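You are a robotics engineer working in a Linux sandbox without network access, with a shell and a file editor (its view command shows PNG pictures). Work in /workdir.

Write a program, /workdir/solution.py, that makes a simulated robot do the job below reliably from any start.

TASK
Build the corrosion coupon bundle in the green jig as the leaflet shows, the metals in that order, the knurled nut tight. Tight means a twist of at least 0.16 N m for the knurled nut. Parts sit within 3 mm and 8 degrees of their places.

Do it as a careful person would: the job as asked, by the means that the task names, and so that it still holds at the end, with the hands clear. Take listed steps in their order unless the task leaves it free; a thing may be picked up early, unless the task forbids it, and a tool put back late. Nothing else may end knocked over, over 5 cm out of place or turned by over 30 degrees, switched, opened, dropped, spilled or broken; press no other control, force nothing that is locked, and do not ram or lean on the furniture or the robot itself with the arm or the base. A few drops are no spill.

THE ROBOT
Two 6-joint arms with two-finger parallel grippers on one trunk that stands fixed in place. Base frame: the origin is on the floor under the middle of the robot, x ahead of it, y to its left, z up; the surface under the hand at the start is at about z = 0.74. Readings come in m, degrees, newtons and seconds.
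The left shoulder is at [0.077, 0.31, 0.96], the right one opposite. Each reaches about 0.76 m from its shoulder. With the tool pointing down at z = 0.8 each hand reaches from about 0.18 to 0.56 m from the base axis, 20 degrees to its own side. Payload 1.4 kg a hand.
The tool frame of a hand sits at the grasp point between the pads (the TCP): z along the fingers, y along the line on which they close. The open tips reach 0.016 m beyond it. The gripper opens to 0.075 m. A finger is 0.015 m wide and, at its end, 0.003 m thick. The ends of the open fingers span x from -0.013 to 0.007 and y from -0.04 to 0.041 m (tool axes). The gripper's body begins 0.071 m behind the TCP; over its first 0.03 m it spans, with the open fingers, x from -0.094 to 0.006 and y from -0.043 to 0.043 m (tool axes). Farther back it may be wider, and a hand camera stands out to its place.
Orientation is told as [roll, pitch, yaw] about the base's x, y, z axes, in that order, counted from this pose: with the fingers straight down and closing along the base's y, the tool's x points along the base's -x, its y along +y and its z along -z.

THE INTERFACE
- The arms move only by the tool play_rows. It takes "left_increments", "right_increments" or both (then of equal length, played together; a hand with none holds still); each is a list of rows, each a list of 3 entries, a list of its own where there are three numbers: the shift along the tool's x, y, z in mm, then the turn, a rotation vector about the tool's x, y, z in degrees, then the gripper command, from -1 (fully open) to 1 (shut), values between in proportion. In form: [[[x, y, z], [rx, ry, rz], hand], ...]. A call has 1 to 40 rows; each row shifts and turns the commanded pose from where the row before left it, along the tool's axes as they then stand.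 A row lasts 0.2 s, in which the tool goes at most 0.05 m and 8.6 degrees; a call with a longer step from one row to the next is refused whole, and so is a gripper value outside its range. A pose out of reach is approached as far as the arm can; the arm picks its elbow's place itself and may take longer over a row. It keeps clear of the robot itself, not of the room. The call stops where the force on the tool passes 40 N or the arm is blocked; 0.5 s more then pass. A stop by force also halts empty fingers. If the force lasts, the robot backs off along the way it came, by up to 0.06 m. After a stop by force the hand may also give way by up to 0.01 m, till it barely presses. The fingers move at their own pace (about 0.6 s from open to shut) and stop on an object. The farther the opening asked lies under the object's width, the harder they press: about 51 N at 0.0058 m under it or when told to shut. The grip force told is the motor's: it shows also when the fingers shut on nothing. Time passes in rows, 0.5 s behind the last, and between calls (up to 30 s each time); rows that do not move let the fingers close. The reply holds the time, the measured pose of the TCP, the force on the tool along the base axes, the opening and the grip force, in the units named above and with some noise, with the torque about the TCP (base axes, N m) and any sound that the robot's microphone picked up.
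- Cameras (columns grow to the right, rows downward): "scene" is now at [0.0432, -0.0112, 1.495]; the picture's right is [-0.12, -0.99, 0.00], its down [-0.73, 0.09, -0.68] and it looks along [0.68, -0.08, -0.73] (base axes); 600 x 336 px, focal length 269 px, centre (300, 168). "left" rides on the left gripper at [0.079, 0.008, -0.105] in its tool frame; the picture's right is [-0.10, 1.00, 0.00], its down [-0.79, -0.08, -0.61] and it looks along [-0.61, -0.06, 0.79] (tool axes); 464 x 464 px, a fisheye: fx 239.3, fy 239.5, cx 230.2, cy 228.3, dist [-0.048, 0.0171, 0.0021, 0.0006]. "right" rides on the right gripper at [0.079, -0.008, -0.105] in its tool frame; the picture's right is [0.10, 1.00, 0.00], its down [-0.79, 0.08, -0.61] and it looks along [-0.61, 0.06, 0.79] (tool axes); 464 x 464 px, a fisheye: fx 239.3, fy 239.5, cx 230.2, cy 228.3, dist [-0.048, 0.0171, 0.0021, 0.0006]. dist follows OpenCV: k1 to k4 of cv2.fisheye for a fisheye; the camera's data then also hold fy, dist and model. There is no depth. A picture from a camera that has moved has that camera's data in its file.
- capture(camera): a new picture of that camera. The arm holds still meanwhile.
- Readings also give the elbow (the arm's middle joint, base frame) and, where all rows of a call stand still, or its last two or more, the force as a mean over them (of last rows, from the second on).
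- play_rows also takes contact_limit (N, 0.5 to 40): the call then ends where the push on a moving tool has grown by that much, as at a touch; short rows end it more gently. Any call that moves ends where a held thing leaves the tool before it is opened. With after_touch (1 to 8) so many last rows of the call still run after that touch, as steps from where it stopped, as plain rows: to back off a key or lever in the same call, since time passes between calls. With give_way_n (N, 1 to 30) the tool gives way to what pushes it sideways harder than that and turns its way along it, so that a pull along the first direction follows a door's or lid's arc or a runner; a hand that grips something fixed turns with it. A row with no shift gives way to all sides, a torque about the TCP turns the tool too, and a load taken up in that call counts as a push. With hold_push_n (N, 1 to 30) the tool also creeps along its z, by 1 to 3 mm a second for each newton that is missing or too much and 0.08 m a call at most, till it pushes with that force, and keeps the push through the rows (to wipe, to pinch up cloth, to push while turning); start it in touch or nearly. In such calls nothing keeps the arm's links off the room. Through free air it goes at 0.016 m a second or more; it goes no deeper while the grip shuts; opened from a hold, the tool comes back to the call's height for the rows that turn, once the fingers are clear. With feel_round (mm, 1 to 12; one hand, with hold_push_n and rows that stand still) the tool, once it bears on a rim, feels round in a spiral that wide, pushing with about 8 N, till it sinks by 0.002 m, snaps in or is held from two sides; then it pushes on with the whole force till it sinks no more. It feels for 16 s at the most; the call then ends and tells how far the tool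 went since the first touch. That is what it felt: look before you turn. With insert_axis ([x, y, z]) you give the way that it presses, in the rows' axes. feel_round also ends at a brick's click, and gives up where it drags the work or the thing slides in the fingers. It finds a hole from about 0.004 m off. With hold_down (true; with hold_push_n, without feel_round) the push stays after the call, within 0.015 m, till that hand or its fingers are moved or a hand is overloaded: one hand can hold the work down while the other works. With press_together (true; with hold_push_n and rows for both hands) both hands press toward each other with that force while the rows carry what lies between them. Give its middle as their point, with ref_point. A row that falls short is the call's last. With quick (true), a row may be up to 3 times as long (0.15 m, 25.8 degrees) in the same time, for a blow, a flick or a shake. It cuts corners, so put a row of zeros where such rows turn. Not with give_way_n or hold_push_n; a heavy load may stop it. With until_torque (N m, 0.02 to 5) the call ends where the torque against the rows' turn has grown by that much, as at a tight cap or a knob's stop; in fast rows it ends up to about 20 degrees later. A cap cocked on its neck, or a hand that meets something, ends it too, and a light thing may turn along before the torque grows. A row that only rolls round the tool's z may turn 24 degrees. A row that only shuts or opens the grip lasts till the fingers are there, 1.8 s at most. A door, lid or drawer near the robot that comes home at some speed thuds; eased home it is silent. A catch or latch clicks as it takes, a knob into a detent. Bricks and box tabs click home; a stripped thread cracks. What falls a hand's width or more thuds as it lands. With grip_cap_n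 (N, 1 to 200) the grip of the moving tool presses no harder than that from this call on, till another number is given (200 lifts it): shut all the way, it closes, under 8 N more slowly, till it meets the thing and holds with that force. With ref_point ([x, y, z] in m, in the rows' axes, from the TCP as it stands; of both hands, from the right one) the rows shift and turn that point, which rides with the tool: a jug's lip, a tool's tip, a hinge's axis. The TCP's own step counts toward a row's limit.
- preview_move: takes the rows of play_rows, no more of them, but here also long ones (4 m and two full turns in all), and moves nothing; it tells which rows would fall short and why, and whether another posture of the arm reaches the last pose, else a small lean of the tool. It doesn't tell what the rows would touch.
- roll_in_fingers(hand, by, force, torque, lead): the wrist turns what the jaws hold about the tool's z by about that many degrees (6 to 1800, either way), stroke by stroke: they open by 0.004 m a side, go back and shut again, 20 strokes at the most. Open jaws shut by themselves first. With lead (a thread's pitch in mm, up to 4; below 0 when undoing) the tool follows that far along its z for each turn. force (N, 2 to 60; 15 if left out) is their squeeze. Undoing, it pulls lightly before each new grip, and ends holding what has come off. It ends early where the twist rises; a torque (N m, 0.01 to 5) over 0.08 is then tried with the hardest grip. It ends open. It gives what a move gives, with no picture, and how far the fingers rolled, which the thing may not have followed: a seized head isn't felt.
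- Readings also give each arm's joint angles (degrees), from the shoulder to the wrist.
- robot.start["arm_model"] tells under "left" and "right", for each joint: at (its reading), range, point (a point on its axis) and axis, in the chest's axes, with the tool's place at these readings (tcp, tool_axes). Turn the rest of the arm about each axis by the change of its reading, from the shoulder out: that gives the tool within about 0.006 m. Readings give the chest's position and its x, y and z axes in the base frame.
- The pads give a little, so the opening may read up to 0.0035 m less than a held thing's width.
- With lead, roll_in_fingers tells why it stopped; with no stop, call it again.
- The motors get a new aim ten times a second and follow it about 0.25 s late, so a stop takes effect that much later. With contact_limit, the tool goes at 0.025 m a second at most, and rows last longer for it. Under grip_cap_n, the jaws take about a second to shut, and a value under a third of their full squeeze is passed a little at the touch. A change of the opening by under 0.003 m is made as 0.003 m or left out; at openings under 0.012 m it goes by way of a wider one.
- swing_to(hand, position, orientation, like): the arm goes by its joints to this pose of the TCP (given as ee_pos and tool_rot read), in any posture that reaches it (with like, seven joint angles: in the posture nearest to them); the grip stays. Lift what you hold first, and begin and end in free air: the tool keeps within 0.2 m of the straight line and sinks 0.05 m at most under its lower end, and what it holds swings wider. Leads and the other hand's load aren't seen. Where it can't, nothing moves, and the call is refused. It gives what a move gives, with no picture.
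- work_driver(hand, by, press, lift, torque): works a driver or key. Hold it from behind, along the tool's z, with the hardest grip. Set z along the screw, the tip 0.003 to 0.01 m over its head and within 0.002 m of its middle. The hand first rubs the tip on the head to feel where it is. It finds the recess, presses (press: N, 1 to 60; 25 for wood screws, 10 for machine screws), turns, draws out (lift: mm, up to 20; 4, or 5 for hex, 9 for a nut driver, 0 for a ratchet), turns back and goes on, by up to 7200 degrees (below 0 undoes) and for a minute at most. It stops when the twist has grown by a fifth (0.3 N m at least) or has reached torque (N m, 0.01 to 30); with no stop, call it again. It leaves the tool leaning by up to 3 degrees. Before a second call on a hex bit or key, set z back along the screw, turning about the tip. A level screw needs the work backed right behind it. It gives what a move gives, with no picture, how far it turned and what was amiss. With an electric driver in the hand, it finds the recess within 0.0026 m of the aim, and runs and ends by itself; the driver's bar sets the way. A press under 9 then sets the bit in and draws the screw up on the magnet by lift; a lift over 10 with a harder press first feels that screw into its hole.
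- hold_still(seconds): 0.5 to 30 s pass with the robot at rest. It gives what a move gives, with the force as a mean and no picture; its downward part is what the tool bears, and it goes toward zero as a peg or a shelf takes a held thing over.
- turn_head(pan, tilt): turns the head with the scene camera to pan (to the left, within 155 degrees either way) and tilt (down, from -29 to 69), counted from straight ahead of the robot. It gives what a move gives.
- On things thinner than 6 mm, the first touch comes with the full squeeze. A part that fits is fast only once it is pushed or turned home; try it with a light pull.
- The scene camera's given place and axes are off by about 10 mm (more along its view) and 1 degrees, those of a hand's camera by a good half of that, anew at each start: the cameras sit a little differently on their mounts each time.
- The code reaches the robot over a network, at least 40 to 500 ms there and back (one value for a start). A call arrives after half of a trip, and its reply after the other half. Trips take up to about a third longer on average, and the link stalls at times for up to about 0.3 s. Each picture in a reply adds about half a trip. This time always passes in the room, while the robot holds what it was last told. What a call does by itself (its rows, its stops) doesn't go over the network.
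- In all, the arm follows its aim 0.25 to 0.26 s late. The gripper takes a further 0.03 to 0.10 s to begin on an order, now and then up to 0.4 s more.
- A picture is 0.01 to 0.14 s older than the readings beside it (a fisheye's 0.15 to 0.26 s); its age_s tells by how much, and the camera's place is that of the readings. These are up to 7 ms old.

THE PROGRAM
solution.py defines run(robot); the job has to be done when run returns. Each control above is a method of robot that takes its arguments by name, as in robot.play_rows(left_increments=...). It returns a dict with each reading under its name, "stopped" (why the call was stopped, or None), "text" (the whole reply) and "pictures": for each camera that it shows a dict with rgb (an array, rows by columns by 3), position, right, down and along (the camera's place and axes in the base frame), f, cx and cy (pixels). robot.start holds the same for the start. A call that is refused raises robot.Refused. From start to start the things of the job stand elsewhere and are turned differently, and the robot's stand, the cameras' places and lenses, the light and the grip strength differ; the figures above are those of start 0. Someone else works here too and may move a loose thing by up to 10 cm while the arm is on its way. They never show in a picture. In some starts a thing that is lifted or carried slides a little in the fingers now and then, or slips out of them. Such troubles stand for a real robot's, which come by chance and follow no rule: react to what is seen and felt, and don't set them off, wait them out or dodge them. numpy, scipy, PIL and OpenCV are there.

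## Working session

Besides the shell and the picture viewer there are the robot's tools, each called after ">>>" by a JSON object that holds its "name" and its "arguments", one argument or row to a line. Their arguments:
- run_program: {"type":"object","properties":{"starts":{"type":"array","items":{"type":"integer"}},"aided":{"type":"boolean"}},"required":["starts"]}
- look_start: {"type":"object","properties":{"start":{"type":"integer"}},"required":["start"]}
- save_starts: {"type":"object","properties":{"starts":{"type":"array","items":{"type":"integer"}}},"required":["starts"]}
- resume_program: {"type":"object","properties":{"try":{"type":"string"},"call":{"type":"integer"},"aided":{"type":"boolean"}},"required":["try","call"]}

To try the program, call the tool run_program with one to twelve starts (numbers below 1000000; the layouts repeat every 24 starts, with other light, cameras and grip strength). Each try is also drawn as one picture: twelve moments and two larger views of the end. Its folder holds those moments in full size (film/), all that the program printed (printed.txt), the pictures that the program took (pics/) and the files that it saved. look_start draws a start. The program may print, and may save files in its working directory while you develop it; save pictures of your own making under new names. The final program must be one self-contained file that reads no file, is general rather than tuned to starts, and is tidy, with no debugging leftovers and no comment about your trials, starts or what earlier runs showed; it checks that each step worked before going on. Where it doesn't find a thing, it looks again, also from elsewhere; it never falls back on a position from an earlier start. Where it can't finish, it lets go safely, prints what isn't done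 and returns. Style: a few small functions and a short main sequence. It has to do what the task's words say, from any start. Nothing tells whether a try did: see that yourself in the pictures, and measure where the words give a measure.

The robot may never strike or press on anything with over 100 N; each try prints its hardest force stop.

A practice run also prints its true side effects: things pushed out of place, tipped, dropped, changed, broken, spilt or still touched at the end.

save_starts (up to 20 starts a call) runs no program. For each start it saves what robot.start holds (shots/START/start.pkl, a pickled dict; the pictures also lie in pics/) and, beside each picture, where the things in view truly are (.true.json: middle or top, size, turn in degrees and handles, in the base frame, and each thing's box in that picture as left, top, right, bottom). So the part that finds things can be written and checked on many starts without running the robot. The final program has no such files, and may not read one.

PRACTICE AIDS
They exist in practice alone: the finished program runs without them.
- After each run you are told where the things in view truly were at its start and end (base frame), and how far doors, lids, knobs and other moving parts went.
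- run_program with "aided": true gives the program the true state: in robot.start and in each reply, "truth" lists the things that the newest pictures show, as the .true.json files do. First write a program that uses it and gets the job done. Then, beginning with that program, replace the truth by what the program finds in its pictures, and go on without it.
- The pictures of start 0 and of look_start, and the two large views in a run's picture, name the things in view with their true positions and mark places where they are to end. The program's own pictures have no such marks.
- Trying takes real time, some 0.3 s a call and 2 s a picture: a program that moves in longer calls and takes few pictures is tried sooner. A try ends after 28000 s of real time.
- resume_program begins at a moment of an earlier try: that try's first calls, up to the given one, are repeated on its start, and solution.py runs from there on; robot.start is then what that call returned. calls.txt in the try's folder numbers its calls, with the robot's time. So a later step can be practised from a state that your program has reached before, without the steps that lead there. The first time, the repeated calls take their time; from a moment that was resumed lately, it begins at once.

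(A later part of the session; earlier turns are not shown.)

```bash
cd /workdir && cat src/p2_kit.py src/p4_parts.py src/p4b_search.py
```

```text
# ---------------------------------------------------------------- the kit
# Kit frame: the origin is on the table under the jig's pocket, x away from the robot, y to its left.

TABLE_DEPTH = 0.59
JIG = rectangle(-40, 40, -55, 55) * MM
JIG_TOP = 20 * MM
RACKS = [rectangle(-45.7, 45.5, 89, 381) * MM, rectangle(-45.7, 45.5, -277, -93) * MM]
RACK_TOP = 14 * MM
PINS = np.array([[-16, -20.7, 0], [16, -20.7, 0]]) * MM
PIN_TOP = 90 * MM
POCKET = np.array([heading(k * np.pi / 3)[:2] for k in range(6)]) * 7.85 * MM
PLATE = rectangle(-12.7, 12.7, -25.5, 25.5) * MM
COUPON_PEGS = [np.array([6, 119 + 58 * k, 24]) * MM for k in range(5)]
END_PLATE_PEGS = [np.array([6, -185 - 58 * k, 24]) * MM for k in range(2)]
PEGS = COUPON_PEGS + END_PLATE_PEGS
ROD_STAND = np.array([6, -125, 3]) * MM
POCKET_FLOOR = 8 * MM
ROD_TOP = 102 * MM
THREAD_START = 95.5 * MM
NUT_SEAT = 90.5 * MM


def box(corners, top, bottom=0.0):
    return [[*corners.min(0)[:2], bottom], [*corners.max(0)[:2], top]]


class Kit:
    """The fixed jig and racks, the parts that lie about, those built in so far and those not found again."""

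    def __init__(self):
        self.loose, self.built, self.lost = [], [], []
        self.pegs, self.first_views = PEGS, []

    def covers(self, place):
        """Whether this place of the table lies under the jig, a rack or one of their screw tabs."""
        for corners in [JIG] + RACKS:
            x, y = np.abs(place[:2] - corners.mean(0)) - np.ptp(corners, axis=0) / 2
            if max(x, y) < 2 * MM or (x < 20 * MM and abs(place[1] - corners[:, 1].mean()) < 10 * MM):
                return True
        return False

    def explains(self, part, P):
        """Whether what looks like this part at P is only another known part, a peg or the rod's stand."""
        known = [other.middle() for other in self.loose + self.built if other is not part and other.kind == part.kind]
        if part.kind == "ring":
            known += [peg - UP * z * MM for peg in PEGS for z in (0, 6)] + [ROD_STAND + UP * 0.007]
        return any(np.linalg.norm(part.middle(P) - place) < 7 * MM for place in known)

    def boxes(self, but):
        """The lower and upper corners of boxes round everything on the table but these parts."""
        square = rectangle(-1, 1, -1, 1) * MM
        boxes = [box(JIG, JIG_TOP)] + [box(rack, RACK_TOP) for rack in RACKS]
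        boxes += [box(square * [62, 9] + [0, corners[:, 1].mean()], 4 * MM) for corners in [JIG] + RACKS]
        boxes += [box(square * 2.3 + pin[:2], PIN_TOP) for pin in PINS]
        boxes += [box(square * half + peg[:2], peg[2] + top * MM) for peg in PEGS for half, top in ((6, 0), (2, 5))]
        for part in self.loose + self.built:
            if part not in but:
                hull = apply(part.P, part.hull())
                boxes.append(box(hull, hull[:, 2].max(), hull[:, 2].min() * (part in self.loose)))
        return np.array(boxes)[:, :1], np.array(boxes)[:, 1:]

    def clearance(self, points, but=()):
        """The least distance of the points from anything on the table, below 0 if inside."""
        low, high = self.boxes(but)
        outside = np.maximum(low - points, points - high)
        return (np.linalg.norm(np.maximum(outside, 0), axis=2) + np.minimum(outside.max(2), 0)).min()

    def afloat(self, part, P):
        """How far a part at P is from the table and all on it; below 0 if it is sunk into something."""
        hull = apply(P, part.hull())
        for hole, top in ((ROD_STAND[:2], RACK_TOP), (0, JIG_TOP)):
            inside = np.linalg.norm(hull[:, :2] - hole, axis=1) < 10 * MM
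            hull[inside, 2] = np.maximum(hull[inside, 2], top)
        return min(self.clearance(hull, [part]), hull[:, 2].min())

    def drop(self, points, but=()):
        """How far the points can sink before one meets the table or what is on it; below 0 if they are too low."""
        low, high = self.boxes(but)
        over = (np.maximum(low - points, points - high)[..., :2] < MM).all(2)
        return (points[:, 2] - (over * high[..., 2]).max(0)).min()

    def in_sight(self, part, eye):
        """Whether nothing on the table stands between the eye and the top of a part."""
        alike = [other for other in self.loose if np.linalg.norm((other.P - part.P)[:3, 3]) < 10 * MM]
        return self.clearance(np.linspace(apply(part.P, UP * part.height), eye, 60)[1:], alike) > 1.5 * MM

    def mask(self, view, part):
        """Leave out of use what stands higher than a part and may hide it."""
        middle = part.middle()
        for (low,), (high,) in zip(*self.boxes([part])):
            low, high = np.maximum(low, middle - [0.07, 0.07, -0.004]), np.minimum(high, middle + 0.07)
            if (low < high).all():
                view.hide(np.array(list(product(*zip(low, high)))), 1)

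    def outline(self, eye):
        edges = [loop(JIG, JIG_TOP, 4 * MM)] + [loop(rack, RACK_TOP, 7 * MM) for rack in RACKS]
        edges += [flanks(pin + UP * 0.028, pin + UP * 0.084, 2.5 * MM, eye, 10) for pin in PINS]
        edges += [loop(PLATE[:, ::-1] + peg[:2], peg[2] + 3 * MM, 6 * MM) for peg in self.pegs]
        for side in (-1, 1):
            if side * eye[1] > 0.085:
                edges.append(line([-0.04, side * 0.055, 0], [0.04, side * 0.055, 0], 12))
        outline = np.vstack(edges)
        return outline[np.linalg.norm(outline[:, 0] - eye, axis=1) < max(0.33, 2 * eye[2])]


def green_spots(view):
    """Centres of green patches, the largest first, each with its area in pixels."""
    rgb = cv2.GaussianBlur(view.rgb, (0, 0), 1)
    rgb = rgb / np.median(rgb[rgb.max(2) > 70], axis=0)
    green = (rgb[..., 1] > 1.5 * rgb[..., 0]) & (rgb[..., 1] > 1.12 * rgb[..., 2]) & (rgb[..., 1] > 0.25)
    green = cv2.morphologyEx(green.astype(np.uint8) * view.free, cv2.MORPH_CLOSE, np.ones((3, 3)))
    _, _, stats, centres = cv2.connectedComponentsWithStats(green)
    return [(centres[k], stats[k, 4]) for k in 1 + np.argsort(-stats[1:, 4])]


def kit_in_scene(view, kit):
    """The kit's pose in the frame of the view, or None."""
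    def outline_at(x):
        return placed(pose(turn(UP * x[2]), [x[0], x[1], 0]), outline)

    outline = kit.outline(np.array([-0.45, 0, 0.75]))
    maps = edge_maps(view, 1.0).max(0)
    best = (0.3, None)
    for centre, area in green_spots(view)[:3]:
        spot = view.on_level(centre, JIG_TOP)
        tries = [np.array([spot[0] + dx, spot[1], yaw * DEG]) for dx in (-0.004, 0, 0.004, 0.008) for yaw in range(-180, 180)]
        first = max(tries, key=lambda x: view.sample(view.pixels(outline_at(x)[:, 0]), maps).mean())
        x, _, share = fit_edges([(view, lambda x: outline_at(first + x))], [0.01, 0.01, 0.05], reaches=(3, 2, 2))
        if area > 100 and share > best[0]:
            best = (share, first + x)
    return None if best[1] is None else pose(turn(UP * best[1][2]), [*best[1][:2], 0])


# ---------------------------------------------------------------- the parts
# A part's frame has its origin in the middle of its underside and z along its hole.

def prism_outline(corners, bottom, top, eye, spacing):
    edges = [loop(corners, top, spacing)]
    for a, b in zip(corners, np.roll(corners, -1, 0)):
        if unit(np.array([b[1] - a[1], a[0] - b[0]])) @ (eye[:2] - a) > 0.3 * np.linalg.norm(eye):
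            edges.append(line([*a, bottom], [*b, bottom], int(np.linalg.norm(b - a) / spacing) + 1, 0.15))
    return np.vstack(edges)


class Part:
    """P is where it is. The fingers close across its span, along its y, their tips above its underside and behind its hole.

    It stands if it is upright on the table or in its place on a rack.
    Spreads of a pose are in mm along and mrad about the part's own axes; leeway is the one for searches.
    """
    tips, behind, two_sided, steady = 0.0, 5 * MM, False, 30 * DEG
    stands, astray, missed_at, lost_at = True, False, (), None

    def __init__(self, place, yaw=0.0):
        self.P = upright(place, yaw)

    def middle(self, P=None):
        return apply(self.P if P is None else P, UP * self.height / 2)

    def misses(self, P):
        """How often it has been missed at about this pose."""
        return sum(np.linalg.norm(self.middle(P) - place) < 10 * MM for place in self.missed_at)

    def racked(self):
        return self.stands and any(np.linalg.norm(self.P[:3, 3] - place) < 4 * MM for place in PEGS + [ROD_STAND])

    def rest_at(self, P):
        """Take a pose as found, and make it exact where the part is about level or a round part lies on its side."""
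        middle, R, self.stands = self.middle(P), P[:3, :3], False
        if self.two_sided and R[2, 2] < 0:
            R = R @ turn([np.pi, 0, 0])
        if R[2, 2] > 0.96 and np.ptp(self.hull() @ R[2]) < self.height + 5 * MM:
            R, foot = turn(UP * yaw_of(R)), middle - UP * self.height / 2
            for place in [foot * [1, 1, 0]] + {"plate": PEGS, "rod": [ROD_STAND]}.get(self.kind, []):
                if np.linalg.norm(foot - place) < (3.5 if place[2] else 6.5) * MM:
                    middle[2], self.stands = place[2] + self.height / 2, True
        elif self.kind != "plate":
            across = unit(np.cross(UP, R[:, 2]))
            R = np.c_[across, np.cross(R[:, 2], across), R[:, 2]]
        self.P = pose(R, middle - self.middle(pose(R)))

    def seen_from(self, view, P):
        return self.outline(apply(inv(P), view.T[:3, 3]))

    def shade(self, views, P):
        """The colour of the part, if it is at P, in logarithms and against that of the table."""
        spots = apply(P, self.inside())
        return np.median([np.log(np.median(view.sample(view.pixels(spots)), 0) + 10) - np.log(np.median(view.rgb[view.free > 0], 0) + 10)
                          for view in views], 0)

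    def likeness(self, views, P):
        """From 0 to 1, how well the colour at P matches the one that this part had at first."""
        off = self.shade(views, P) - self.colour
        return 1 / (1 + (off.mean() / 0.8) ** 2 + (off.std() / 0.15) ** 2)

    def fit(self, views, P, spread, reaches=(5, 3, 2, 2)):
        """Refine a pose within spread; also tells the share of the outline that then lies on edges."""
        shots = [(view, lambda x, edges=self.seen_from(view, P): placed(P @ nudged(np.eye(4), x), edges)) for view in views]
        x, _, share = fit_edges(shots, np.array(spread) * MM, reaches=reaches, faint=2.5)
        if len(views) == 1: note("fit", self.name, round(share, 2), x / MM)  #DEV
        if len(views) == 1: keep(None, views[0], shots[0][1](x))  #DEV
        return P @ nudged(np.eye(4), x), share


class Ring(Part):
    kind, leeway = "ring", np.array([4, 4, 4, 150, 150, 0])

    def outline(self, eye):
        radius, front = self.span / 2, np.arctan2(eye[1], eye[0])
        ends = UP * self.height, UP * self.collar
        near, far, bore = (*ends, ends[0]) if eye[2] > self.height / 2 else (*ends[::-1], 0 * UP)
        return np.vstack([arc(near, radius, 32), arc(bore, self.hole / 2, 16), arc(far, radius, 12, front, 2.6),
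                          flanks(near + (far - near) / 4, far, radius, eye, 3)])

    def inside(self):
        return arc(UP * (self.height + self.collar) / 2, (self.span + self.hole) / 4, 12)[:, 0]

    def rests(self):
        lying = [turn(UP * yaw) @ turn([0, np.pi / 2, 0]) for yaw in np.arange(0, 360, 30) * DEG]
        return [np.eye(3)] * 2 + (lying[:6] if self.two_sided else lying + [turn([np.pi, 0, 0])] * 2)

    def hull(self):
        return np.vstack([arc(UP * z, self.span / 2, 16)[:, 0] for z in (0, self.height)])

    def pinches(self):
        """Ways to hold it: the point between the pads, the line on which they close, the span there and a cost."""
        ways = [(UP * (self.height + self.collar) / 2, heading(a * DEG), self.span, 0) for a in range(0, 360, 15)]
        return ways + [(UP * self.height / 2, side * UP, self.height, 0) for side in (-1, 1)]


class Spacer(Ring):
    name, count, two_sided = "spacer", 6, True
    span, hole, height, collar = 14 * MM, 6.6 * MM, 8 * MM, 0.0


class Nut(Ring):
    name, count, behind = "knurled nut", 1, 7.5 * MM
    span, hole, height, collar = 26 * MM, 6.1 * MM, 13 * MM, 4 * MM


class Plate(Part):
    name, kind, leeway = "end plate", "plate", np.array([4, 4, 4, 150, 150, 150])
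    span, height, tips, two_sided, steady = 51 * MM, 3 * MM, -2.5 * MM, True, 50 * DEG

    def outline(self, eye):
        return np.vstack([prism_outline(PLATE, 0, self.height, eye, 2 * MM), arc(UP * self.height, 3.3 * MM, 14)])

    def inside(self):
        return [(x * MM, y * MM, 1.5 * MM) for x in (-7, 0, 7) for y in (-18, -10, 10, 18)]

    def rests(self):
        slopes = [np.eye(3)] + [turn(heading(a * DEG) * 0.5) for a in (0, 90, 180, 270)]
        return [turn(UP * yaw) @ slope for yaw in np.arange(0, 180, 20) * DEG for slope in slopes]

    def hull(self):
        return np.vstack([np.c_[PLATE, np.full(4, z)] for z in (0, self.height)] + [loop(PLATE, 0, 4 * MM)[:, 0]])

    def pinches(self):
        ways = [(x, 0, a, self.span, abs(x) * 2) for x in (0, -6, 6) for a in (90, 270)]
        ways += [(0, y, a, 25.4 * MM, 10 + abs(y)) for y in (0, -8, 8, -16, 16) for a in (0, 180)]
        return [(np.array([x, y, 1.5]) * MM, heading(a * DEG), span, cost) for x, y, a, span, cost in ways]


class Rod(Part):
    kind, leeway = "rod", np.array([1.5, 3, 10, 60, 50, 0])
    name, span, height, tips, steady = "tie rod", 6 * MM, 94 * MM, 72 * MM, 2 * DEG

    def outline(self, eye):
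        head = loop(POCKET * 0.955, 12 * MM, 1.2 * MM)
        behind = unit(head[:, 0, :2]) @ unit(eye[:2]) < -0.88
        edges = [head[~behind], flanks(UP * 0.02, UP * 0.09, self.span / 2, eye, 16)]
        if eye[2] < 0.6 * np.linalg.norm(eye) + 0.02:
            front = np.arctan2(eye[1], eye[0])
            edges = [edges[1], flanks(UP * 0.002, UP * 0.01, 7 * MM, eye, 6), arc(UP * self.height, 2.5 * MM, 4, front, 2.6)]
            edges += [arc(UP * z, 7 * MM, 8, front, 2.4) for z in (0, 12 * MM)]
        return np.vstack(edges)

    def inside(self):
        return np.linspace(UP * 0.005, UP * 0.09, 12)

    def rests(self):
        standing = [turn(UP * yaw) for yaw in np.arange(0, 360, 70) * DEG]
        return standing + [turn(UP * yaw) @ turn([0, 93 * DEG, 0]) for yaw in np.arange(0, 360, 8) * DEG]

    def hull(self):
        return np.vstack([arc(UP * z, self.span / 2 if z > 0.012 else 7 * MM, 4, np.pi / 4)[:, 0] for z in np.linspace(0, self.height, 20)])

    def pinches(self):
        return [(UP * z * MM, heading(a * DEG), self.span, abs(z - 68) / 2) for z in (68, 53, 82, 38, 24) for a in range(0, 360, 12)]


class RodTip(Part):
    """The free end of the rod that stands in the jig; its origin is on the end face."""
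    name = "rod tip"

    def outline(self, eye):
        back = np.arctan2(-eye[1], -eye[0])
        return np.vstack([arc([0, 0, 0], 2 * MM, 8, back, 2.4), flanks(-UP * 0.012, -UP * 0.0015, 3 * MM, eye, 8)])


def flattened(view, centre, half, z):
    """The picture laid on the level z, one pixel to the millimetre: colours, where they are known, and the places."""
    steps = np.arange(-half, half + MM / 2, MM)
    places = np.stack(np.broadcast_arrays(centre[0] + steps[:, None], centre[1] + steps, z), -1)
    uv = view.pixels(places)
    return np.log(view.sample(uv) + 10), view.shows(uv), places


def around(image, radius, n=12):
    """The image as seen radius pixels away in each of n directions."""
    moves = [np.float32([[1, 0, x], [0, 1, y]]) for x, y, _ in arc([0, 0, 0], radius, n)[:, 0]]
    return np.array([cv2.warpAffine(image, move, image.shape[::-1], borderMode=cv2.BORDER_REPLICATE) for move in moves])


def bare_table(colours, known):
    """The wide plain areas of a flattened picture."""
    smooth = cv2.GaussianBlur(colours, (0, 0), 1.0)
    slope = np.hypot(*(np.abs(cv2.Sobel(smooth, cv2.CV_32F, k, 1 - k)).max(2) for k in (0, 1))) / 8
    plain = cv2.erode(((slope < 0.018) & known).astype(np.uint8), np.ones((5, 5)))
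    _, labels, stats, _ = cv2.connectedComponentsWithStats(plain, connectivity=4)
    room = cv2.distanceTransform(plain, cv2.DIST_L2, 3)
    return np.isin(labels, [k for k in np.unique(labels[room > 22]) if stats[k, 4] > 3000])


def rings_in(view, ring, kit):
    """The spacers, or nuts, that stand on the table in this view."""
    colours, known, places = flattened(view, view.T[:3, 3] + 0.1 * view.T[:3, 2], 0.28, ring.height)
    light = cv2.GaussianBlur(colours.mean(2), (0, 0), 0.8)
    radius = ring.span / 2 / MM
    rim = around(light, (radius + 3.3) / 2)
    hole = np.sort(rim, 0)[1] - light
    table = around(bare_table(colours, known).astype(np.float32), radius + 16, 16).mean(0)
    if ring is Nut:
        yellow = cv2.GaussianBlur(colours[..., :2].mean(2) - colours[..., 2], (0, 0), 1.5)
        face = np.maximum(*(around(image, radius - 4).min(0) - np.sort(around(image, radius + 10), 0)[-3] for image in (yellow, light)))
        score = 2 * np.minimum(hole, face)
    else:
        ground = np.median(around(light, radius + 3), 0)
        alone_in_glare = (ground > np.log(GLARE + 10)) & (table > 0.65)
        score = np.where(alone_in_glare, hole, np.minimum(hole, 4 * (rim.mean(0) - ground)))
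    seen = around(known.astype(np.float32), radius).min(0) > 0.5
    by_the_kit = (np.abs(places[..., 0]) < 0.07) & (np.abs(places[..., 1] - 0.05) < 0.35)
    score[~seen | ((table < 0.2) & ~by_the_kit)] = 0
    peaks = (score == cv2.dilate(score, np.ones((13, 13)))) & (score > 0.12)
    rings = [ring(place * [1, 1, 0]) for place in places[peaks] if not kit.covers(place)]
    rings = [part for part in rings if kit.in_sight(part, view.T[:3, 3])]
    for part in rings:
        part.P, part.share = part.fit([view], part.P, (2, 2, 0.5, 1, 1, 1), (2, 2))
    return [part for part in rings if part.share > 0.62]


def nearest(views, place):
    """The numbers of the four nearest views that show a place."""
    showing = [k for k, view in enumerate(views) if view.shows(view.pixels(place))]
    return sorted(showing, key=lambda k: np.linalg.norm(views[k].T[:3, 3] - place))[:4]


def new_rings(views, kit, ring, least):
    """Unknown spacers, or nuts, that one view shows and others bear out; those with the largest share come first."""
    found, new = [], []
    for view in views:
        for part in rings_in(view, ring, kit):
            others = [other for other in views if other is not view and kit.in_sight(part, other.T[:3, 3])]
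            others = [others[k] for k in nearest(others, part.middle())[:2]]
            part.P, part.share = part.fit(others + [view], part.P, (1.5, 1.5, 0.3, 1, 1, 1), (2, 2))
            found.append(part)
    for part in sorted(found, key=lambda part: -part.share):
        if part.share > least and all(np.linalg.norm((part.P - known.P)[:2, 3]) > 17 * MM for known in kit.loose + new):
            new.append(part)
    return new


# ---------------------------------------------------------------- a part that has gone astray

def changes(view, old):
    """From 0 to 1, how much each pixel differs from an earlier view from about the same place."""
    uv = old.pixels(view.on_level(np.indices(view.free.shape)[::-1].transpose(1, 2, 0), 0.01))
    now, then = (cv2.GaussianBlur(np.log(rgb + 20), (0, 0), 0.8) for rgb in (view.rgb, old.sample(uv)))
    known = cv2.erode(view.free * old.shows(uv), np.ones((5, 5))) > 0
    then += np.median((now - then)[known], 0)
    excess = np.maximum(now - cv2.dilate(then, None), cv2.erode(then, None) - now).max(2)
    return cv2.dilate(cv2.erode(np.clip(excess / 0.06 - 0.5, 0, 1) * known, None), np.ones((7, 7)))


def changed_places(views, changed, near):
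    """Clusters of points over the table that look changed in most of the views; those by near come first."""
    steps = np.arange(-0.4, 0.4, 0.005)
    points = np.stack(np.meshgrid(near[0] + steps, near[1] + steps, np.r_[0.002:0.04:0.006, 0.05:0.1:0.012]), -1).reshape(-1, 3)
    points = points[np.abs(points[:, 0]) < TABLE_DEPTH / 2]
    votes, voters = np.zeros((2, len(points)))
    for view, change in zip(views, changed):
        uv = view.pixels(points)
        weight = view.shows(uv) / np.maximum(np.linalg.norm(points - view.T[:3, 3], axis=1) / 0.3, 1) ** 3
        votes, voters = votes + weight * view.sample(uv, change), voters + weight
    score = votes / (voters + 0.4)
    points, score = points[score > 0.45], score[score > 0.45]
    score -= np.linalg.norm(points - near * [1, 1, 0], axis=1) + 2 * points[:, 2]
    while len(points):
        close = np.linalg.norm((points - points[score.argmax()])[:, :2], axis=1) < 0.025
        yield points[close][np.argsort(-score[close])[:150]]
        points, score = points[~close], score[~close]


def best_near(views, maps, part, P, spread, shifts=((0, 0, 0),), tries=400):
    """Of random poses round P (spread as in Part.fit) the one that suits the edge maps best, and its score."""
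    nudges = RANDOM.normal(size=(tries, 2, 3)) * np.reshape(spread, (2, 3)) * MM * RANDOM.random((tries, 1, 1)) * 1.6
    nudges = (nudges @ P[:3, :3].T).reshape(tries, 6)
    nudges[:, :3] += RANDOM.choice(shifts, tries)
    middle = part.middle(P)
    scores = sum(on_edges(view, edges, placed(P, part.seen_from(view, P)[::2]), middle, nudges) for view, edges in zip(views, maps))
    x = nudges[scores.argmax()]
    return scores.max() / (len(views) + 0.3), pose(turn(x[3:]), middle + x[:3]) @ shifted(P, -middle)


def likely_poses(views, coarse, fine, kit, part, cluster):
    """The few poses of a part, about a cluster of points, that suit the edge maps best."""
    poses = []
    for R in part.rests():
        P = pose(R, -part.middle(pose(R)))
        shifts = np.maximum(cluster, [-np.inf, -np.inf, -apply(P, part.hull())[:, 2].min()])
        poses.append(best_near(views, coarse, part, shifted(P, shifts.mean(0)), part.leeway * 0.8, shifts - shifts.mean(0)))
    for maps, width, kept in ((coarse, 1, 20), (fine, 0.8, 16), (fine, 0.6, 12), (fine, 0.5, 8), (fine, 0.3, 5), (fine, 0.15, 3)):
        poses = sorted((scored for scored in poses if not kit.explains(part, scored[1])), key=lambda scored: -scored[0])[:kept]
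        poses = [best_near(views, maps, part, P, part.leeway * width) for _, P in poses]
    return poses


def stray_pose(views, kit, part, near, least):
    """A score and the pose in which a part, lost near a place, has come to lie; the pose is None if none scores least."""
    changed = [changes(*pair) for pair in zip(views, kit.first_views)]
    coarse, fine = ([edge_maps(view, blur, change) + 0.2 * cv2.GaussianBlur(change, (0, 0), blur)
                     for view, change in zip(views, changed)] for blur in (2.5, 1.0))
    best = (least, None)
    found = []  #DEV
    for cluster in islice(changed_places(views, changed, near), 60):
        chosen = nearest(views, cluster.mean(0))
        showing, *maps = ([column[k] for k in chosen] for column in (views, coarse, fine))
        for score, P in likely_poses(showing, *maps, kit, part, cluster):
            P, share = part.fit(showing, P, (2, 2, 2, 80, 80, 80), (3, 2, 2))
            afloat = kit.afloat(part, P)
            score *= part.likeness(showing, P) / min(1 + (afloat / (6 * MM)) ** 4, 2.5)
            score *= 0.75 ** part.misses(P) / (1 + np.linalg.norm((part.middle(P) - near)[:2]) / (0.4 + 8 * near[2]))
            if share > 0.4 and afloat > -3.5 * MM and not kit.explains(part, P):
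                found.append((score, share, len(chosen), P, afloat / MM))  #DEV
                best = max(best, (score * share, P), key=lambda scored: scored[0])
        if best[0] > 0.42:
            break
    FOUND[:] = found  #DEV
    return best


def fit_in_place(views, part):
    return part.fit([views[k] for k in nearest(views, part.middle())], part.P, (1.5, 1.5, 1, 10, 10, 20), (3, 2, 2))


def whereabouts(views, kit, part, near, least):
    """Like stray_pose, but the part may also plainly stand on the table or still be where it last rested."""
    if isinstance(part, Spacer) and sum(isinstance(other, Spacer) for other in kit.loose + kit.built + kit.lost) >= part.count:
        for ring in new_rings(views, kit, Spacer, 0.75):
            if part.misses(ring.P) < 2:
                return ring.share, ring.P
    old, share = fit_in_place(views, part)
    still = share > 0.62 and not kit.explains(part, old)
    score, P = stray_pose(views, kit, part, near, least + 0.25 * still / max(1, part.misses(part.P)))
    note("STILL", part.name, round(share, 2))  #DEV
    note("SEARCH", *["%.2f %s" % (f[0] * f[1], np.round(part.middle(f[3]) / MM)) for f in sorted(FOUND, key=lambda f: -f[0] * f[1])[:7:2]])  #DEV
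    return score, old if P is None and still else P


def lay_down(kit, part, P):
    """Take a found pose as the part's, raised where it would else be sunk in what bears it."""
    part.rest_at(P)
    if not part.stands:
        part.P = shifted(part.P, UP * np.clip(-kit.afloat(part, part.P), 0, 2.5 * MM))
```

```bash
cd /workdir && cat src/p6_nut.py src/dev.py lib.py ed.py mkfresh.py mkres.py once.py inject.py
```

```text
# ---------------------------------------------------------------- the nut

TWIST = 0.26
BORNE = 5.0


class Stroke:
    """A clockwise turn of a hand about the rod, after a run-up. It learns how the joints lag along its way."""
    KNOTS = [2, 6, 10, 14, 18]

    def __init__(self, arms, nut):
        self.nut = nut
        for self.lean in np.arange(12, 31, 3) * DEG:
            ways = [(arm, [yaw for yaw in arm.bearing(0 * UP) + np.arange(-65, 66, 5) * DEG if arm.reaches(self.hand(yaw, 0.01))])
                    for arm in arms]
            self.arm, yaws = max(ways, key=lambda way: len(way[1]))
            if len(yaws) > 22:
                break
        if len(yaws) < 10:
            raise Trouble("no arm can turn the nut")
        self.yaws = np.linspace(yaws[-1], yaws[0], 19)
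        self.lags, self.passes, self.idle_twists, self.at = np.zeros((5, 6)), np.zeros(5), [], 2
        note("stroke", self.arm.side, np.degrees([self.lean, yaws[-1], yaws[0]]))  #DEV

    def hand(self, yaw, rise):
        return grasp(self.nut, UP * (THREAD_START + (1 - self.lean / (12 * DEG)) * MM + rise), yaw, self.lean)

    def joints(self, rise):
        """The joints along the stroke, and the commands for them on the way there and on the way back."""
        joints = [self.arm.home]
        for yaw in self.yaws[::-1]:
            joints.append(self.arm.solve(self.hand(yaw, rise), joints[-1], MARGIN / 2)[0])
        joints = np.array(joints[:0:-1])
        slack = np.clip(np.gradient(joints, axis=0) / (0.3 * DEG), -1, 1) * FRICTION
        lags = np.transpose([np.interp(range(19), self.KNOTS, lag) for lag in self.lags.T])
        return joints, joints - lags + slack, joints - lags - slack

    def go(self, knot, rise, learn=True, **options):
        """Go on to a knot, or back to the first on a higher way; False if the robot broke the move off."""
        joints, forth, _ = self.joints(rise)
        aims = list(forth[self.at + 1 if knot else 0:self.KNOTS[knot] + 1])
        if knot == 0:
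            back = self.joints(rise + 8 * MM)[2]
            aims = [back[self.at], *back[self.at:0:-1], *aims]
        done = self.arm.play(aims, 0.02, **options)
        self.at = np.abs(joints - self.arm.q).sum(1).argmin()
        if done and learn and self.arm.push < BORNE:
            self.passes[knot] += 1
            self.lags[knot] += np.clip(self.arm.q - joints[self.KNOTS[knot]], -2 * DEG, 2 * DEG) / min(self.passes[knot], 3)
        self.error = (self.arm.T - self.hand(self.yaws[self.KNOTS[knot]], rise))[:3, 3]
        note("knot", knot, done, self.error / MM, "twist", self.twist(), "push", self.arm.push, "width", round(self.arm.width / MM, 1))  #DEV
        return done

    def twist(self):
        return self.arm.reply[self.arm.side + "_moment"][2]

    def rehearse(self):
        """Run through the stroke in free air, to learn its lags and the twist that the joints' friction feigns."""
        self.arm.opening = self.nut.span + 0.024
        self.arm.move(self.hand(self.yaws[2], 0.03))
        self.arm.look()
        for rise in (0.014, 0.007):
            for knot in range(5):
                self.go(knot, rise)
                self.idle_twists.append(self.twist())
                if knot % 2 == 0:
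                    self.arm.look()

    def release(self):
        self.arm.set_opening(self.nut.span + 0.024)

    def take_hold(self):
        """Go back and grip the nut; returns the rise at which the hand then bears down on it a little."""
        for attempt in range(12):
            if self.go(0, 0) and np.abs(self.error).max() < (2 + attempt / 4) * MM:
                self.arm.set_opening(0)
                if self.arm.grips(self.nut.span):
                    return min(self.error[2], 0) - 1.5 * MM
                self.release()
            if self.arm.push > BORNE: self.arm.snap()  #DEV
            if attempt % 3 == 2 or self.arm.push > BORNE:
                self.arm.shift(UP * 0.02, rest=2)
                self.arm.look()
        raise Trouble("the fingers do not find the nut on the rod")

    def tighten(self, rise):
        """Turn on in small steps till the twist is reached; returns the highest twist."""
        forth, idle, most = self.joints(rise)[1], np.mean(self.idle_twists[:2] + self.idle_twists[5:7]), 0.0
        for k in np.arange(2.4, 7.3, 0.4):
            self.arm.play([np.array([np.interp(k, range(19), aim) for aim in forth.T])], rest=3)
            most, self.at = max(most, self.twist() - idle), int(k)
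            note("tighten", round(k, 1), round(self.twist() - idle, 2), round(idle, 2), round(self.arm.width / MM, 1), self.arm.push)  #DEV
            if most > TWIST or not self.arm.grips(self.nut.span):
                break
        return most


def screw_down(arms, kit):
    """Turn the nut down stroke by stroke and tighten it."""
    nut = kit.built[-1]
    stroke = Stroke(arms, nut)
    arm = use(stroke.arm, arms)
    stroke.rehearse()
    seated, tries = False, 0
    for _ in range(60):
        rise, twist = stroke.take_hold(), 0.0
        if seated:
            twist = stroke.tighten(rise)
            seated = twist > 0.1
            tries += seated
        else:
            seated = not stroke.go(4, rise, False, until_torque=0.1)
        stroke.release()
        if twist > TWIST - 0.02 * (tries - 1) or tries == 4:
            break
    arm.shift(UP * 0.03, 0.01, rest=2)
    note("TWIST", twist)  #DEV
    if twist < 0.2:
        raise Trouble("the nut did not come tight")
    inspect(arm.look(), *kit.built[-2:])


def inspect(view, plate, nut):
    """See that the nut sits on the upper end plate and that this is still square."""
    P, share = nut.fit([view], upright(UP * NUT_SEAT), (1, 1, 1, 5, 5, 1))
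    note("NUT", P[:3, 3] / MM, share, truth_of(None, P))  #DEV
    if share < 0.5 or abs(P[2, 3] - NUT_SEAT) > 2.5 * MM:
        raise Trouble("the nut is not seen to sit on the end plate")
    view.hide(apply(P, nut.hull()), 1)
    place = P[:3, 3] - UP * 0.0045
    fits = [plate.fit([view], upright(place, yaw * DEG), (0.4, 0.4, 0.4, 5, 5, 60), (3, 2, 2)) for yaw in range(0, 180, 9)]
    P, share = max(fits, key=lambda fit: fit[1])
    note("TOP", P[:3, 3] / MM, wrap(yaw_of(P), np.pi) / DEG, np.array([fit[1] for fit in fits]) * 100)  #DEV
    if abs(wrap(yaw_of(P), np.pi)) > 8 * DEG:
        raise Trouble("the upper end plate has turned")


# ---------------------------------------------------------------- the job

def prepare(robot, arms, kit):
    """Find the kit, calibrate the hands and take stock; returns the parts in the leaflet's order."""
    for arm in arms:
        arm.go_home()
    find_kit(robot, arms, kit)
    views = kit.first_views
    for arm in arms:
        get_ready(use(arm, arms))
        views += survey([arm], LOOKOUTS)
    rod = Rod(ROD_STAND)
    ends, coupons = ([Plate(peg, np.pi / 2) for peg in pegs] for pegs in (END_PLATE_PEGS, COUPON_PEGS))
    for part in [rod, *ends, *coupons]:
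        enlist(kit, part, views)
    name_coupons(coupons)
    coupons.sort(key=lambda coupon: ORDER.index(coupon.name))
    take_stock(views, kit)
    return [rod, ends[0], Spacer, *(part for coupon in coupons for part in (coupon, Spacer)), ends[1], Nut]


def clear_hands(arms, kit):
    """Put down what is still held and take both arms away."""
    for arm in arms:
        try:
            if arm.held:
                put_down(use(arm, arms), kit)
            arm.set_opening(max(arm.opening, min(arm.width + 0.012, WIDE)))
            arm.go_home()
        except (Trouble, arm.robot.Refused) as trouble:
            print("Hands not clear:", trouble)


def run(robot):
    kit = Kit()
    arms = [Arm(robot, side, kit) for side in ("left", "right")]
    try:
        steps = prepare(robot, arms, kit)
        for wanted in steps:
            checkpoint(arms, kit, steps, wanted)  #DEV
            fit_part(arms, kit, wanted)
        checkpoint(arms, kit, steps, None)  #DEV
        if not DEV_NUT: raise Trouble("dev stop")  #DEV
        screw_down(arms, kit)
        print("The bundle is built and the nut is tight.")
    except (Trouble, robot.Refused) as trouble:
        note("TROUBLE", trouble)  #DEV
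        print(f"Not done: {trouble}. Built in so far: {', '.join(part.name for part in kit.built) or 'nothing'}.")
    clear_hands(arms, kit)


import pickle, os, sys, time, traceback
np.set_printoptions(precision=1, suppress=True, linewidth=200)
LOG, KEPT, NOTES = [], [], []
DEV_NUT = True
FOUND = []


def truth_of(arm, P):
    things = LOG[-1][2].get("truth") or []
    if not things: return ""
    jig = JIG_TRUE
    for t in things:
        if t["name"] == "tie rod" and not JIG_TRUE and t["centre"][2] < 0.792: JIG_TRUE.extend([0.505, round((t["centre"][1] + 0.125) / 0.05) * 0.05, 0.74])
    if not JIG_TRUE: return ""
    t = min(things, key=lambda t: np.linalg.norm(np.array(t["centre"]) - jig - apply(P, UP * t["size"][2] / 2)))
    return "true-est %s %s tilt %s" % (t["name"][:5], (np.array(t["centre"]) - jig - apply(P, UP * t["size"][2] / 2)) / MM, t.get("tilt"))
JIG_TRUE = []


def note(*a):
    NOTES.append(f"[{len(LOG) - 1}] " + " ".join(str(x) for x in a))
    if os.environ.get("ECHO"):
        print(NOTES[-1])


def keep(arm, view, outline=None):
    n = len(LOG) - 1
    if arm is None:
        if KEPT: KEPT[-1]["outlines"].append(view.pixels(outline[:, 0]))
        return
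    if not KEPT or KEPT[-1]["n"] != n:
        KEPT.append(dict(n=n, side=arm.side, q=arm.q.copy(), width=arm.width, mount=arm.mount.copy(), outlines=[], frame=arm.chain.frame))
    KEPT[-1].update(T=view.T.copy(), free=np.packbits(view.free))
    if outline is not None:
        KEPT[-1]["outlines"].append(view.pixels(outline[:, 0]))


class Recorder:
    def __init__(s, robot):
        s.robot, s.start, s.Refused = robot, robot.start, robot.Refused
        LOG.append(("start", {}, robot.start))

    def __getattr__(s, name):
        def call(**k):
            r = getattr(s.robot, name)(**k)
            LOG.append((name, k, r))
            return r
        return call


def dump():
    pickle.dump((LOG, KEPT), open("log.pkl", "wb"))
    open("notes.txt", "w").write("\n".join(NOTES) + "\n")


def recorded(f):
    def run(robot):
        t = time.time()
        try:
            f(Recorder(robot))
        except Exception:
            note(traceback.format_exc())
            print(traceback.format_exc()[-900:])
        finally:
            dump()
            print("calls", len(LOG), "real s", round(time.time() - t), "cpu", round(time.process_time()))
    return run


def freeze(o, seen):
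    if isinstance(o, (Arm, Chain, Errors, Kit, Part)):
        if id(o) not in seen:
            seen[id(o)] = None
            seen[id(o)] = (type(o).__name__, {k: freeze(v, seen) for k, v in o.__dict__.items() if k not in ("robot", "reply", "first_views")})
        return {"__ref": id(o)}
    if isinstance(o, type): return {"__type": o.__name__}
    if isinstance(o, list): return [freeze(x, seen) for x in o]
    return o


def checkpoint(*state):
    seen = {}
    root = freeze(list(state), seen)
    pickle.dump((root, seen), open(f"cp_{len(LOG) - 1}.pkl", "wb"))
    if not os.path.exists("first_views.pkl"):
        pickle.dump([dict(v.__dict__, rgb=v.rgb.astype(np.uint8)) for v in state[1].first_views], open("first_views.pkl", "wb"))
    note("CHECKPOINT", round([l for l in LOG if "t" in l[2]][-1][2]["t"]))
    open("notes.txt", "w").write("\n".join(NOTES) + "\n")


def restore(path, robot):
    root, seen = pickle.load(open(path, "rb"))
    objs = {k: object.__new__(globals()[v[0]]) for k, v in seen.items()}
    def thaw(o):
        if isinstance(o, dict) and "__ref" in o: return objs[o["__ref"]]
        if isinstance(o, dict) and "__type" in o: return globals()[o["__type"]]
        if isinstance(o, list): return [thaw(x) for x in o]
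        return o
    for k, v in seen.items():
        objs[k].__dict__.update({n: thaw(x) for n, x in v[1].items()})
        if isinstance(objs[k], Arm): objs[k].robot = robot
        if isinstance(objs[k], Kit):
            objs[k].first_views = []
            objs[k].__dict__.setdefault("lost", [])
            for d in pickle.load(open("first_views.pkl", "rb")) if os.path.exists("first_views.pkl") else []:
                view = object.__new__(View)
                view.__dict__.update(d, rgb=d["rgb"].astype(np.float32))
                objs[k].first_views.append(view)
    return thaw(root)
import glob,pickle
exec(compile(''.join(open(f).read() for f in sorted(glob.glob('/workdir/src/p*.py')))+open('/workdir/src/dev.py').read(),'solution.py','exec'))
def load(run,start="*"):
    return pickle.load(open(glob.glob(f'/workdir/runs/{run:03d}_start{start}/log.pkl')[0],'rb'))
def kept_view(log,k):
    v=View(log[k['n']][2]['pictures'][k['side']]); v.bare=v.free.copy(); v.T=k['T']; v.free=np.unpackbits(k['free']).reshape(v.free.shape); return v
def render(v,outlines=(),box=(0,0,464,464),sc=1,text='',mask=False,gamma=1):
    im=(255*(v.rgb[...,::-1]/255)**gamma).astype(np.uint8).copy()
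    if mask: im[v.free==0]=im[v.free==0]//2+np.array([60,0,0],np.uint8)
    M=np.array([[sc,0,-box[0]*sc],[0,sc,-box[1]*sc]],float)
    im=cv2.warpAffine(im,M,(int((box[2]-box[0])*sc),int((box[3]-box[1])*sc)),flags=cv2.INTER_CUBIC)
    for i,o in enumerate(outlines):
        for p in o:
            if np.abs(p).max()<3000: cv2.circle(im,tuple(int(x) for x in (p-box[:2])*sc*16),int(10+2*sc),[(0,0,255),(0,255,255),(255,0,255),(255,255,0)][i%4],-1,cv2.LINE_AA,4)
    cv2.putText(im,text,(4,14),0,0.5,(0,255,255),1)
    return im
def sheet(ims,cols,out='/workdir/v/a.png'):
    ims=list(ims)
    while len(ims)%cols: ims.append(ims[0]*0)
    cv2.imwrite(out,np.vstack([np.hstack(ims[i:i+cols]) for i in range(0,len(ims),cols)]))
def sub(f,a,b,n=1):
    f='/workdir/src/'+[x for x in __import__('os').listdir('/workdir/src') if x.startswith(f)][0]
    s=open(f).read(); assert s.count(a)>=1,(f,a)
    assert n==0 or s.count(a)==1,('many',f,a)
    open(f,'w').write(s.replace(a,b))
def between(f,a,b,new):
    f='/workdir/src/'+[x for x in __import__('os').listdir('/workdir/src') if x.startswith(f)][0]
    s=open(f).read(); i=s.index(a); j=len(s) if b is None else s.index(b,i+1)
    open(f,'w').write(s[:i]+new+s[j:])
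import sys,base64,subprocess,zlib
# mkfresh.py START BUILT extra.py: begin anew from a moment of a final run, with so many parts built in
s,n=sys.argv[1:3]
open('/tmp/cps.py','w').write('\nSTART=%r\nBUILT=%s\n'%(base64.b64encode(zlib.compress(open(f'shots/{s}/start.pkl','rb').read())).decode(),n)+'''
def resumed(robot):
    import base64, zlib
    r = robot.hold_still(seconds=0.5)
    robot.start = pickle.loads(zlib.decompress(base64.b64decode(START)))
    kit = Kit()
    arms = [Arm(robot, side, kit) for side in ("left", "right")]
    for arm in arms:
        arm.read(r); arm.aim = arm.q.copy(); arm.opening = WIDE
    for arm in arms: arm.go_home()
    find_kit(robot, arms, kit)
    kit.pegs = END_PLATE_PEGS[1:]
    JIG_TRUE.extend([0.505, round(inv(arms[0].chain.frame)[1, 3] / 0.05) * 0.05, 0.74])
    for k in range(BUILT):
        part = Rod(UP * POCKET_FLOOR) if k == 0 else (Plate if k % 2 else Spacer)(UP * seat_of(Spacer(UP), kit))
        kit.built.append(part)
    views = kit.first_views
    for arm in arms:
        get_ready(use(arm, arms))
        views += survey([arm], LOOKOUTS)
    enlist(kit, Plate(END_PLATE_PEGS[1], np.pi / 2), views)
    take_stock(views, kit)
    checkpoint(arms, kit, [], Spacer)
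    return arms, kit, [], Spacer
''')
subprocess.run(['python','build.py','dev','/tmp/cps.py',sys.argv[3]])
import sys,base64,glob,subprocess,pickle
# mkres.py extra.py  RUN_START:CALL ... ; embeds checkpoints, chosen by the robot's time
cps={}
for a in sys.argv[2:]:
    run,call=a.split(':'); r,s=run.split('_')
    d=f'runs/{int(r):03d}_start{s}'
    log=pickle.load(open(d+'/log.pkl','rb'))[0]
    t=[l[2]['t'] for l in log[:int(call)+1] if 't' in l[2]][-1]
    cps[t]=base64.b64encode(open(f'{d}/cp_{call}.pkl','rb').read()).decode()
open('/tmp/cps.py','w').write('\nCPS=%r\n'%cps+'''
def resumed(robot):
    import base64
    r = robot.hold_still(seconds=0.5)
    t = min(CPS, key=lambda t: abs(t - r["t"]))
    open("cp_in.pkl", "wb").write(base64.b64decode(CPS[t]))
    state = restore("cp_in.pkl", robot)
    for arm in state[0]: arm.read(r)
    return state
''')
subprocess.run(['python','build.py','dev','/tmp/cps.py',sys.argv[1]])

def run(robot):
    arms, kit, steps, wanted = resumed(robot)
    global search
    search = lambda *a: None
    plan = best_plan(arms, kit, wanted)
    if plan: carry_out(arms, kit, plan)
    clear_hands(arms, kit)
    print("\n".join(n[:150] for n in NOTES if n.split()[1] in ("stock", "DRAW", "FERRY", "PLAN", "hover", "bears", "drawn", "now", "gripped", "SEATED", "GONE", "BROKEN")))
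DEV_NUT = False
_play, _fit_part = Arm.play, fit_part
INJ = dict(rnd=None, armed=False)


def play_with_drop(self, aims, step=0.035, rest=0, **options):
    if INJ["armed"] and self.held and step == 0.035 and len(aims) > 3:
        INJ["armed"] = False
        full = self.rows(aims, step)
        k = int(INJ["rnd"].integers(2, max(3, len(full) - 3)))
        full = full[:k + 2]
        self.read(self.robot.play_rows(**{self.side + "_increments": [r if i < k else [r[0], r[1], -1.0] for i, (_, r) in enumerate(full)]}))
        self.aim = self.q.copy() if self.reply["stopped"] else full[-1][0]
        note("INJECT", self.held.name, self.T[:3, 3] / MM)
        raise Mislaid("dropped")
    return _play(self, aims, step, rest, **options)


def fit_part(arms, kit, wanted):
    if INJ["rnd"] is None:
        INJ["rnd"] = np.random.default_rng(int(abs(arms[0].robot.start["left_ee_pos"][0]) * 1e4) + INJ_SEED)
    INJ["armed"] = INJ["rnd"].random() < (0.8 if wanted is Nut or isinstance(wanted, Rod) else 0.35)
    try:
        _fit_part(arms, kit, wanted)
    except (Trouble, arms[0].robot.Refused) as t:
        note("FAILED", wanted.name, repr(t))
        if isinstance(wanted, Rod): raise Trouble("no rod")
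        for a in arms:
            a.held = None
            a.set_opening(WIDE)
        kit.loose = [p for p in kit.loose if not p.astray or p.__setattr__("astray", False) is None]


Arm.play = play_with_drop
INJ_SEED = 0
```

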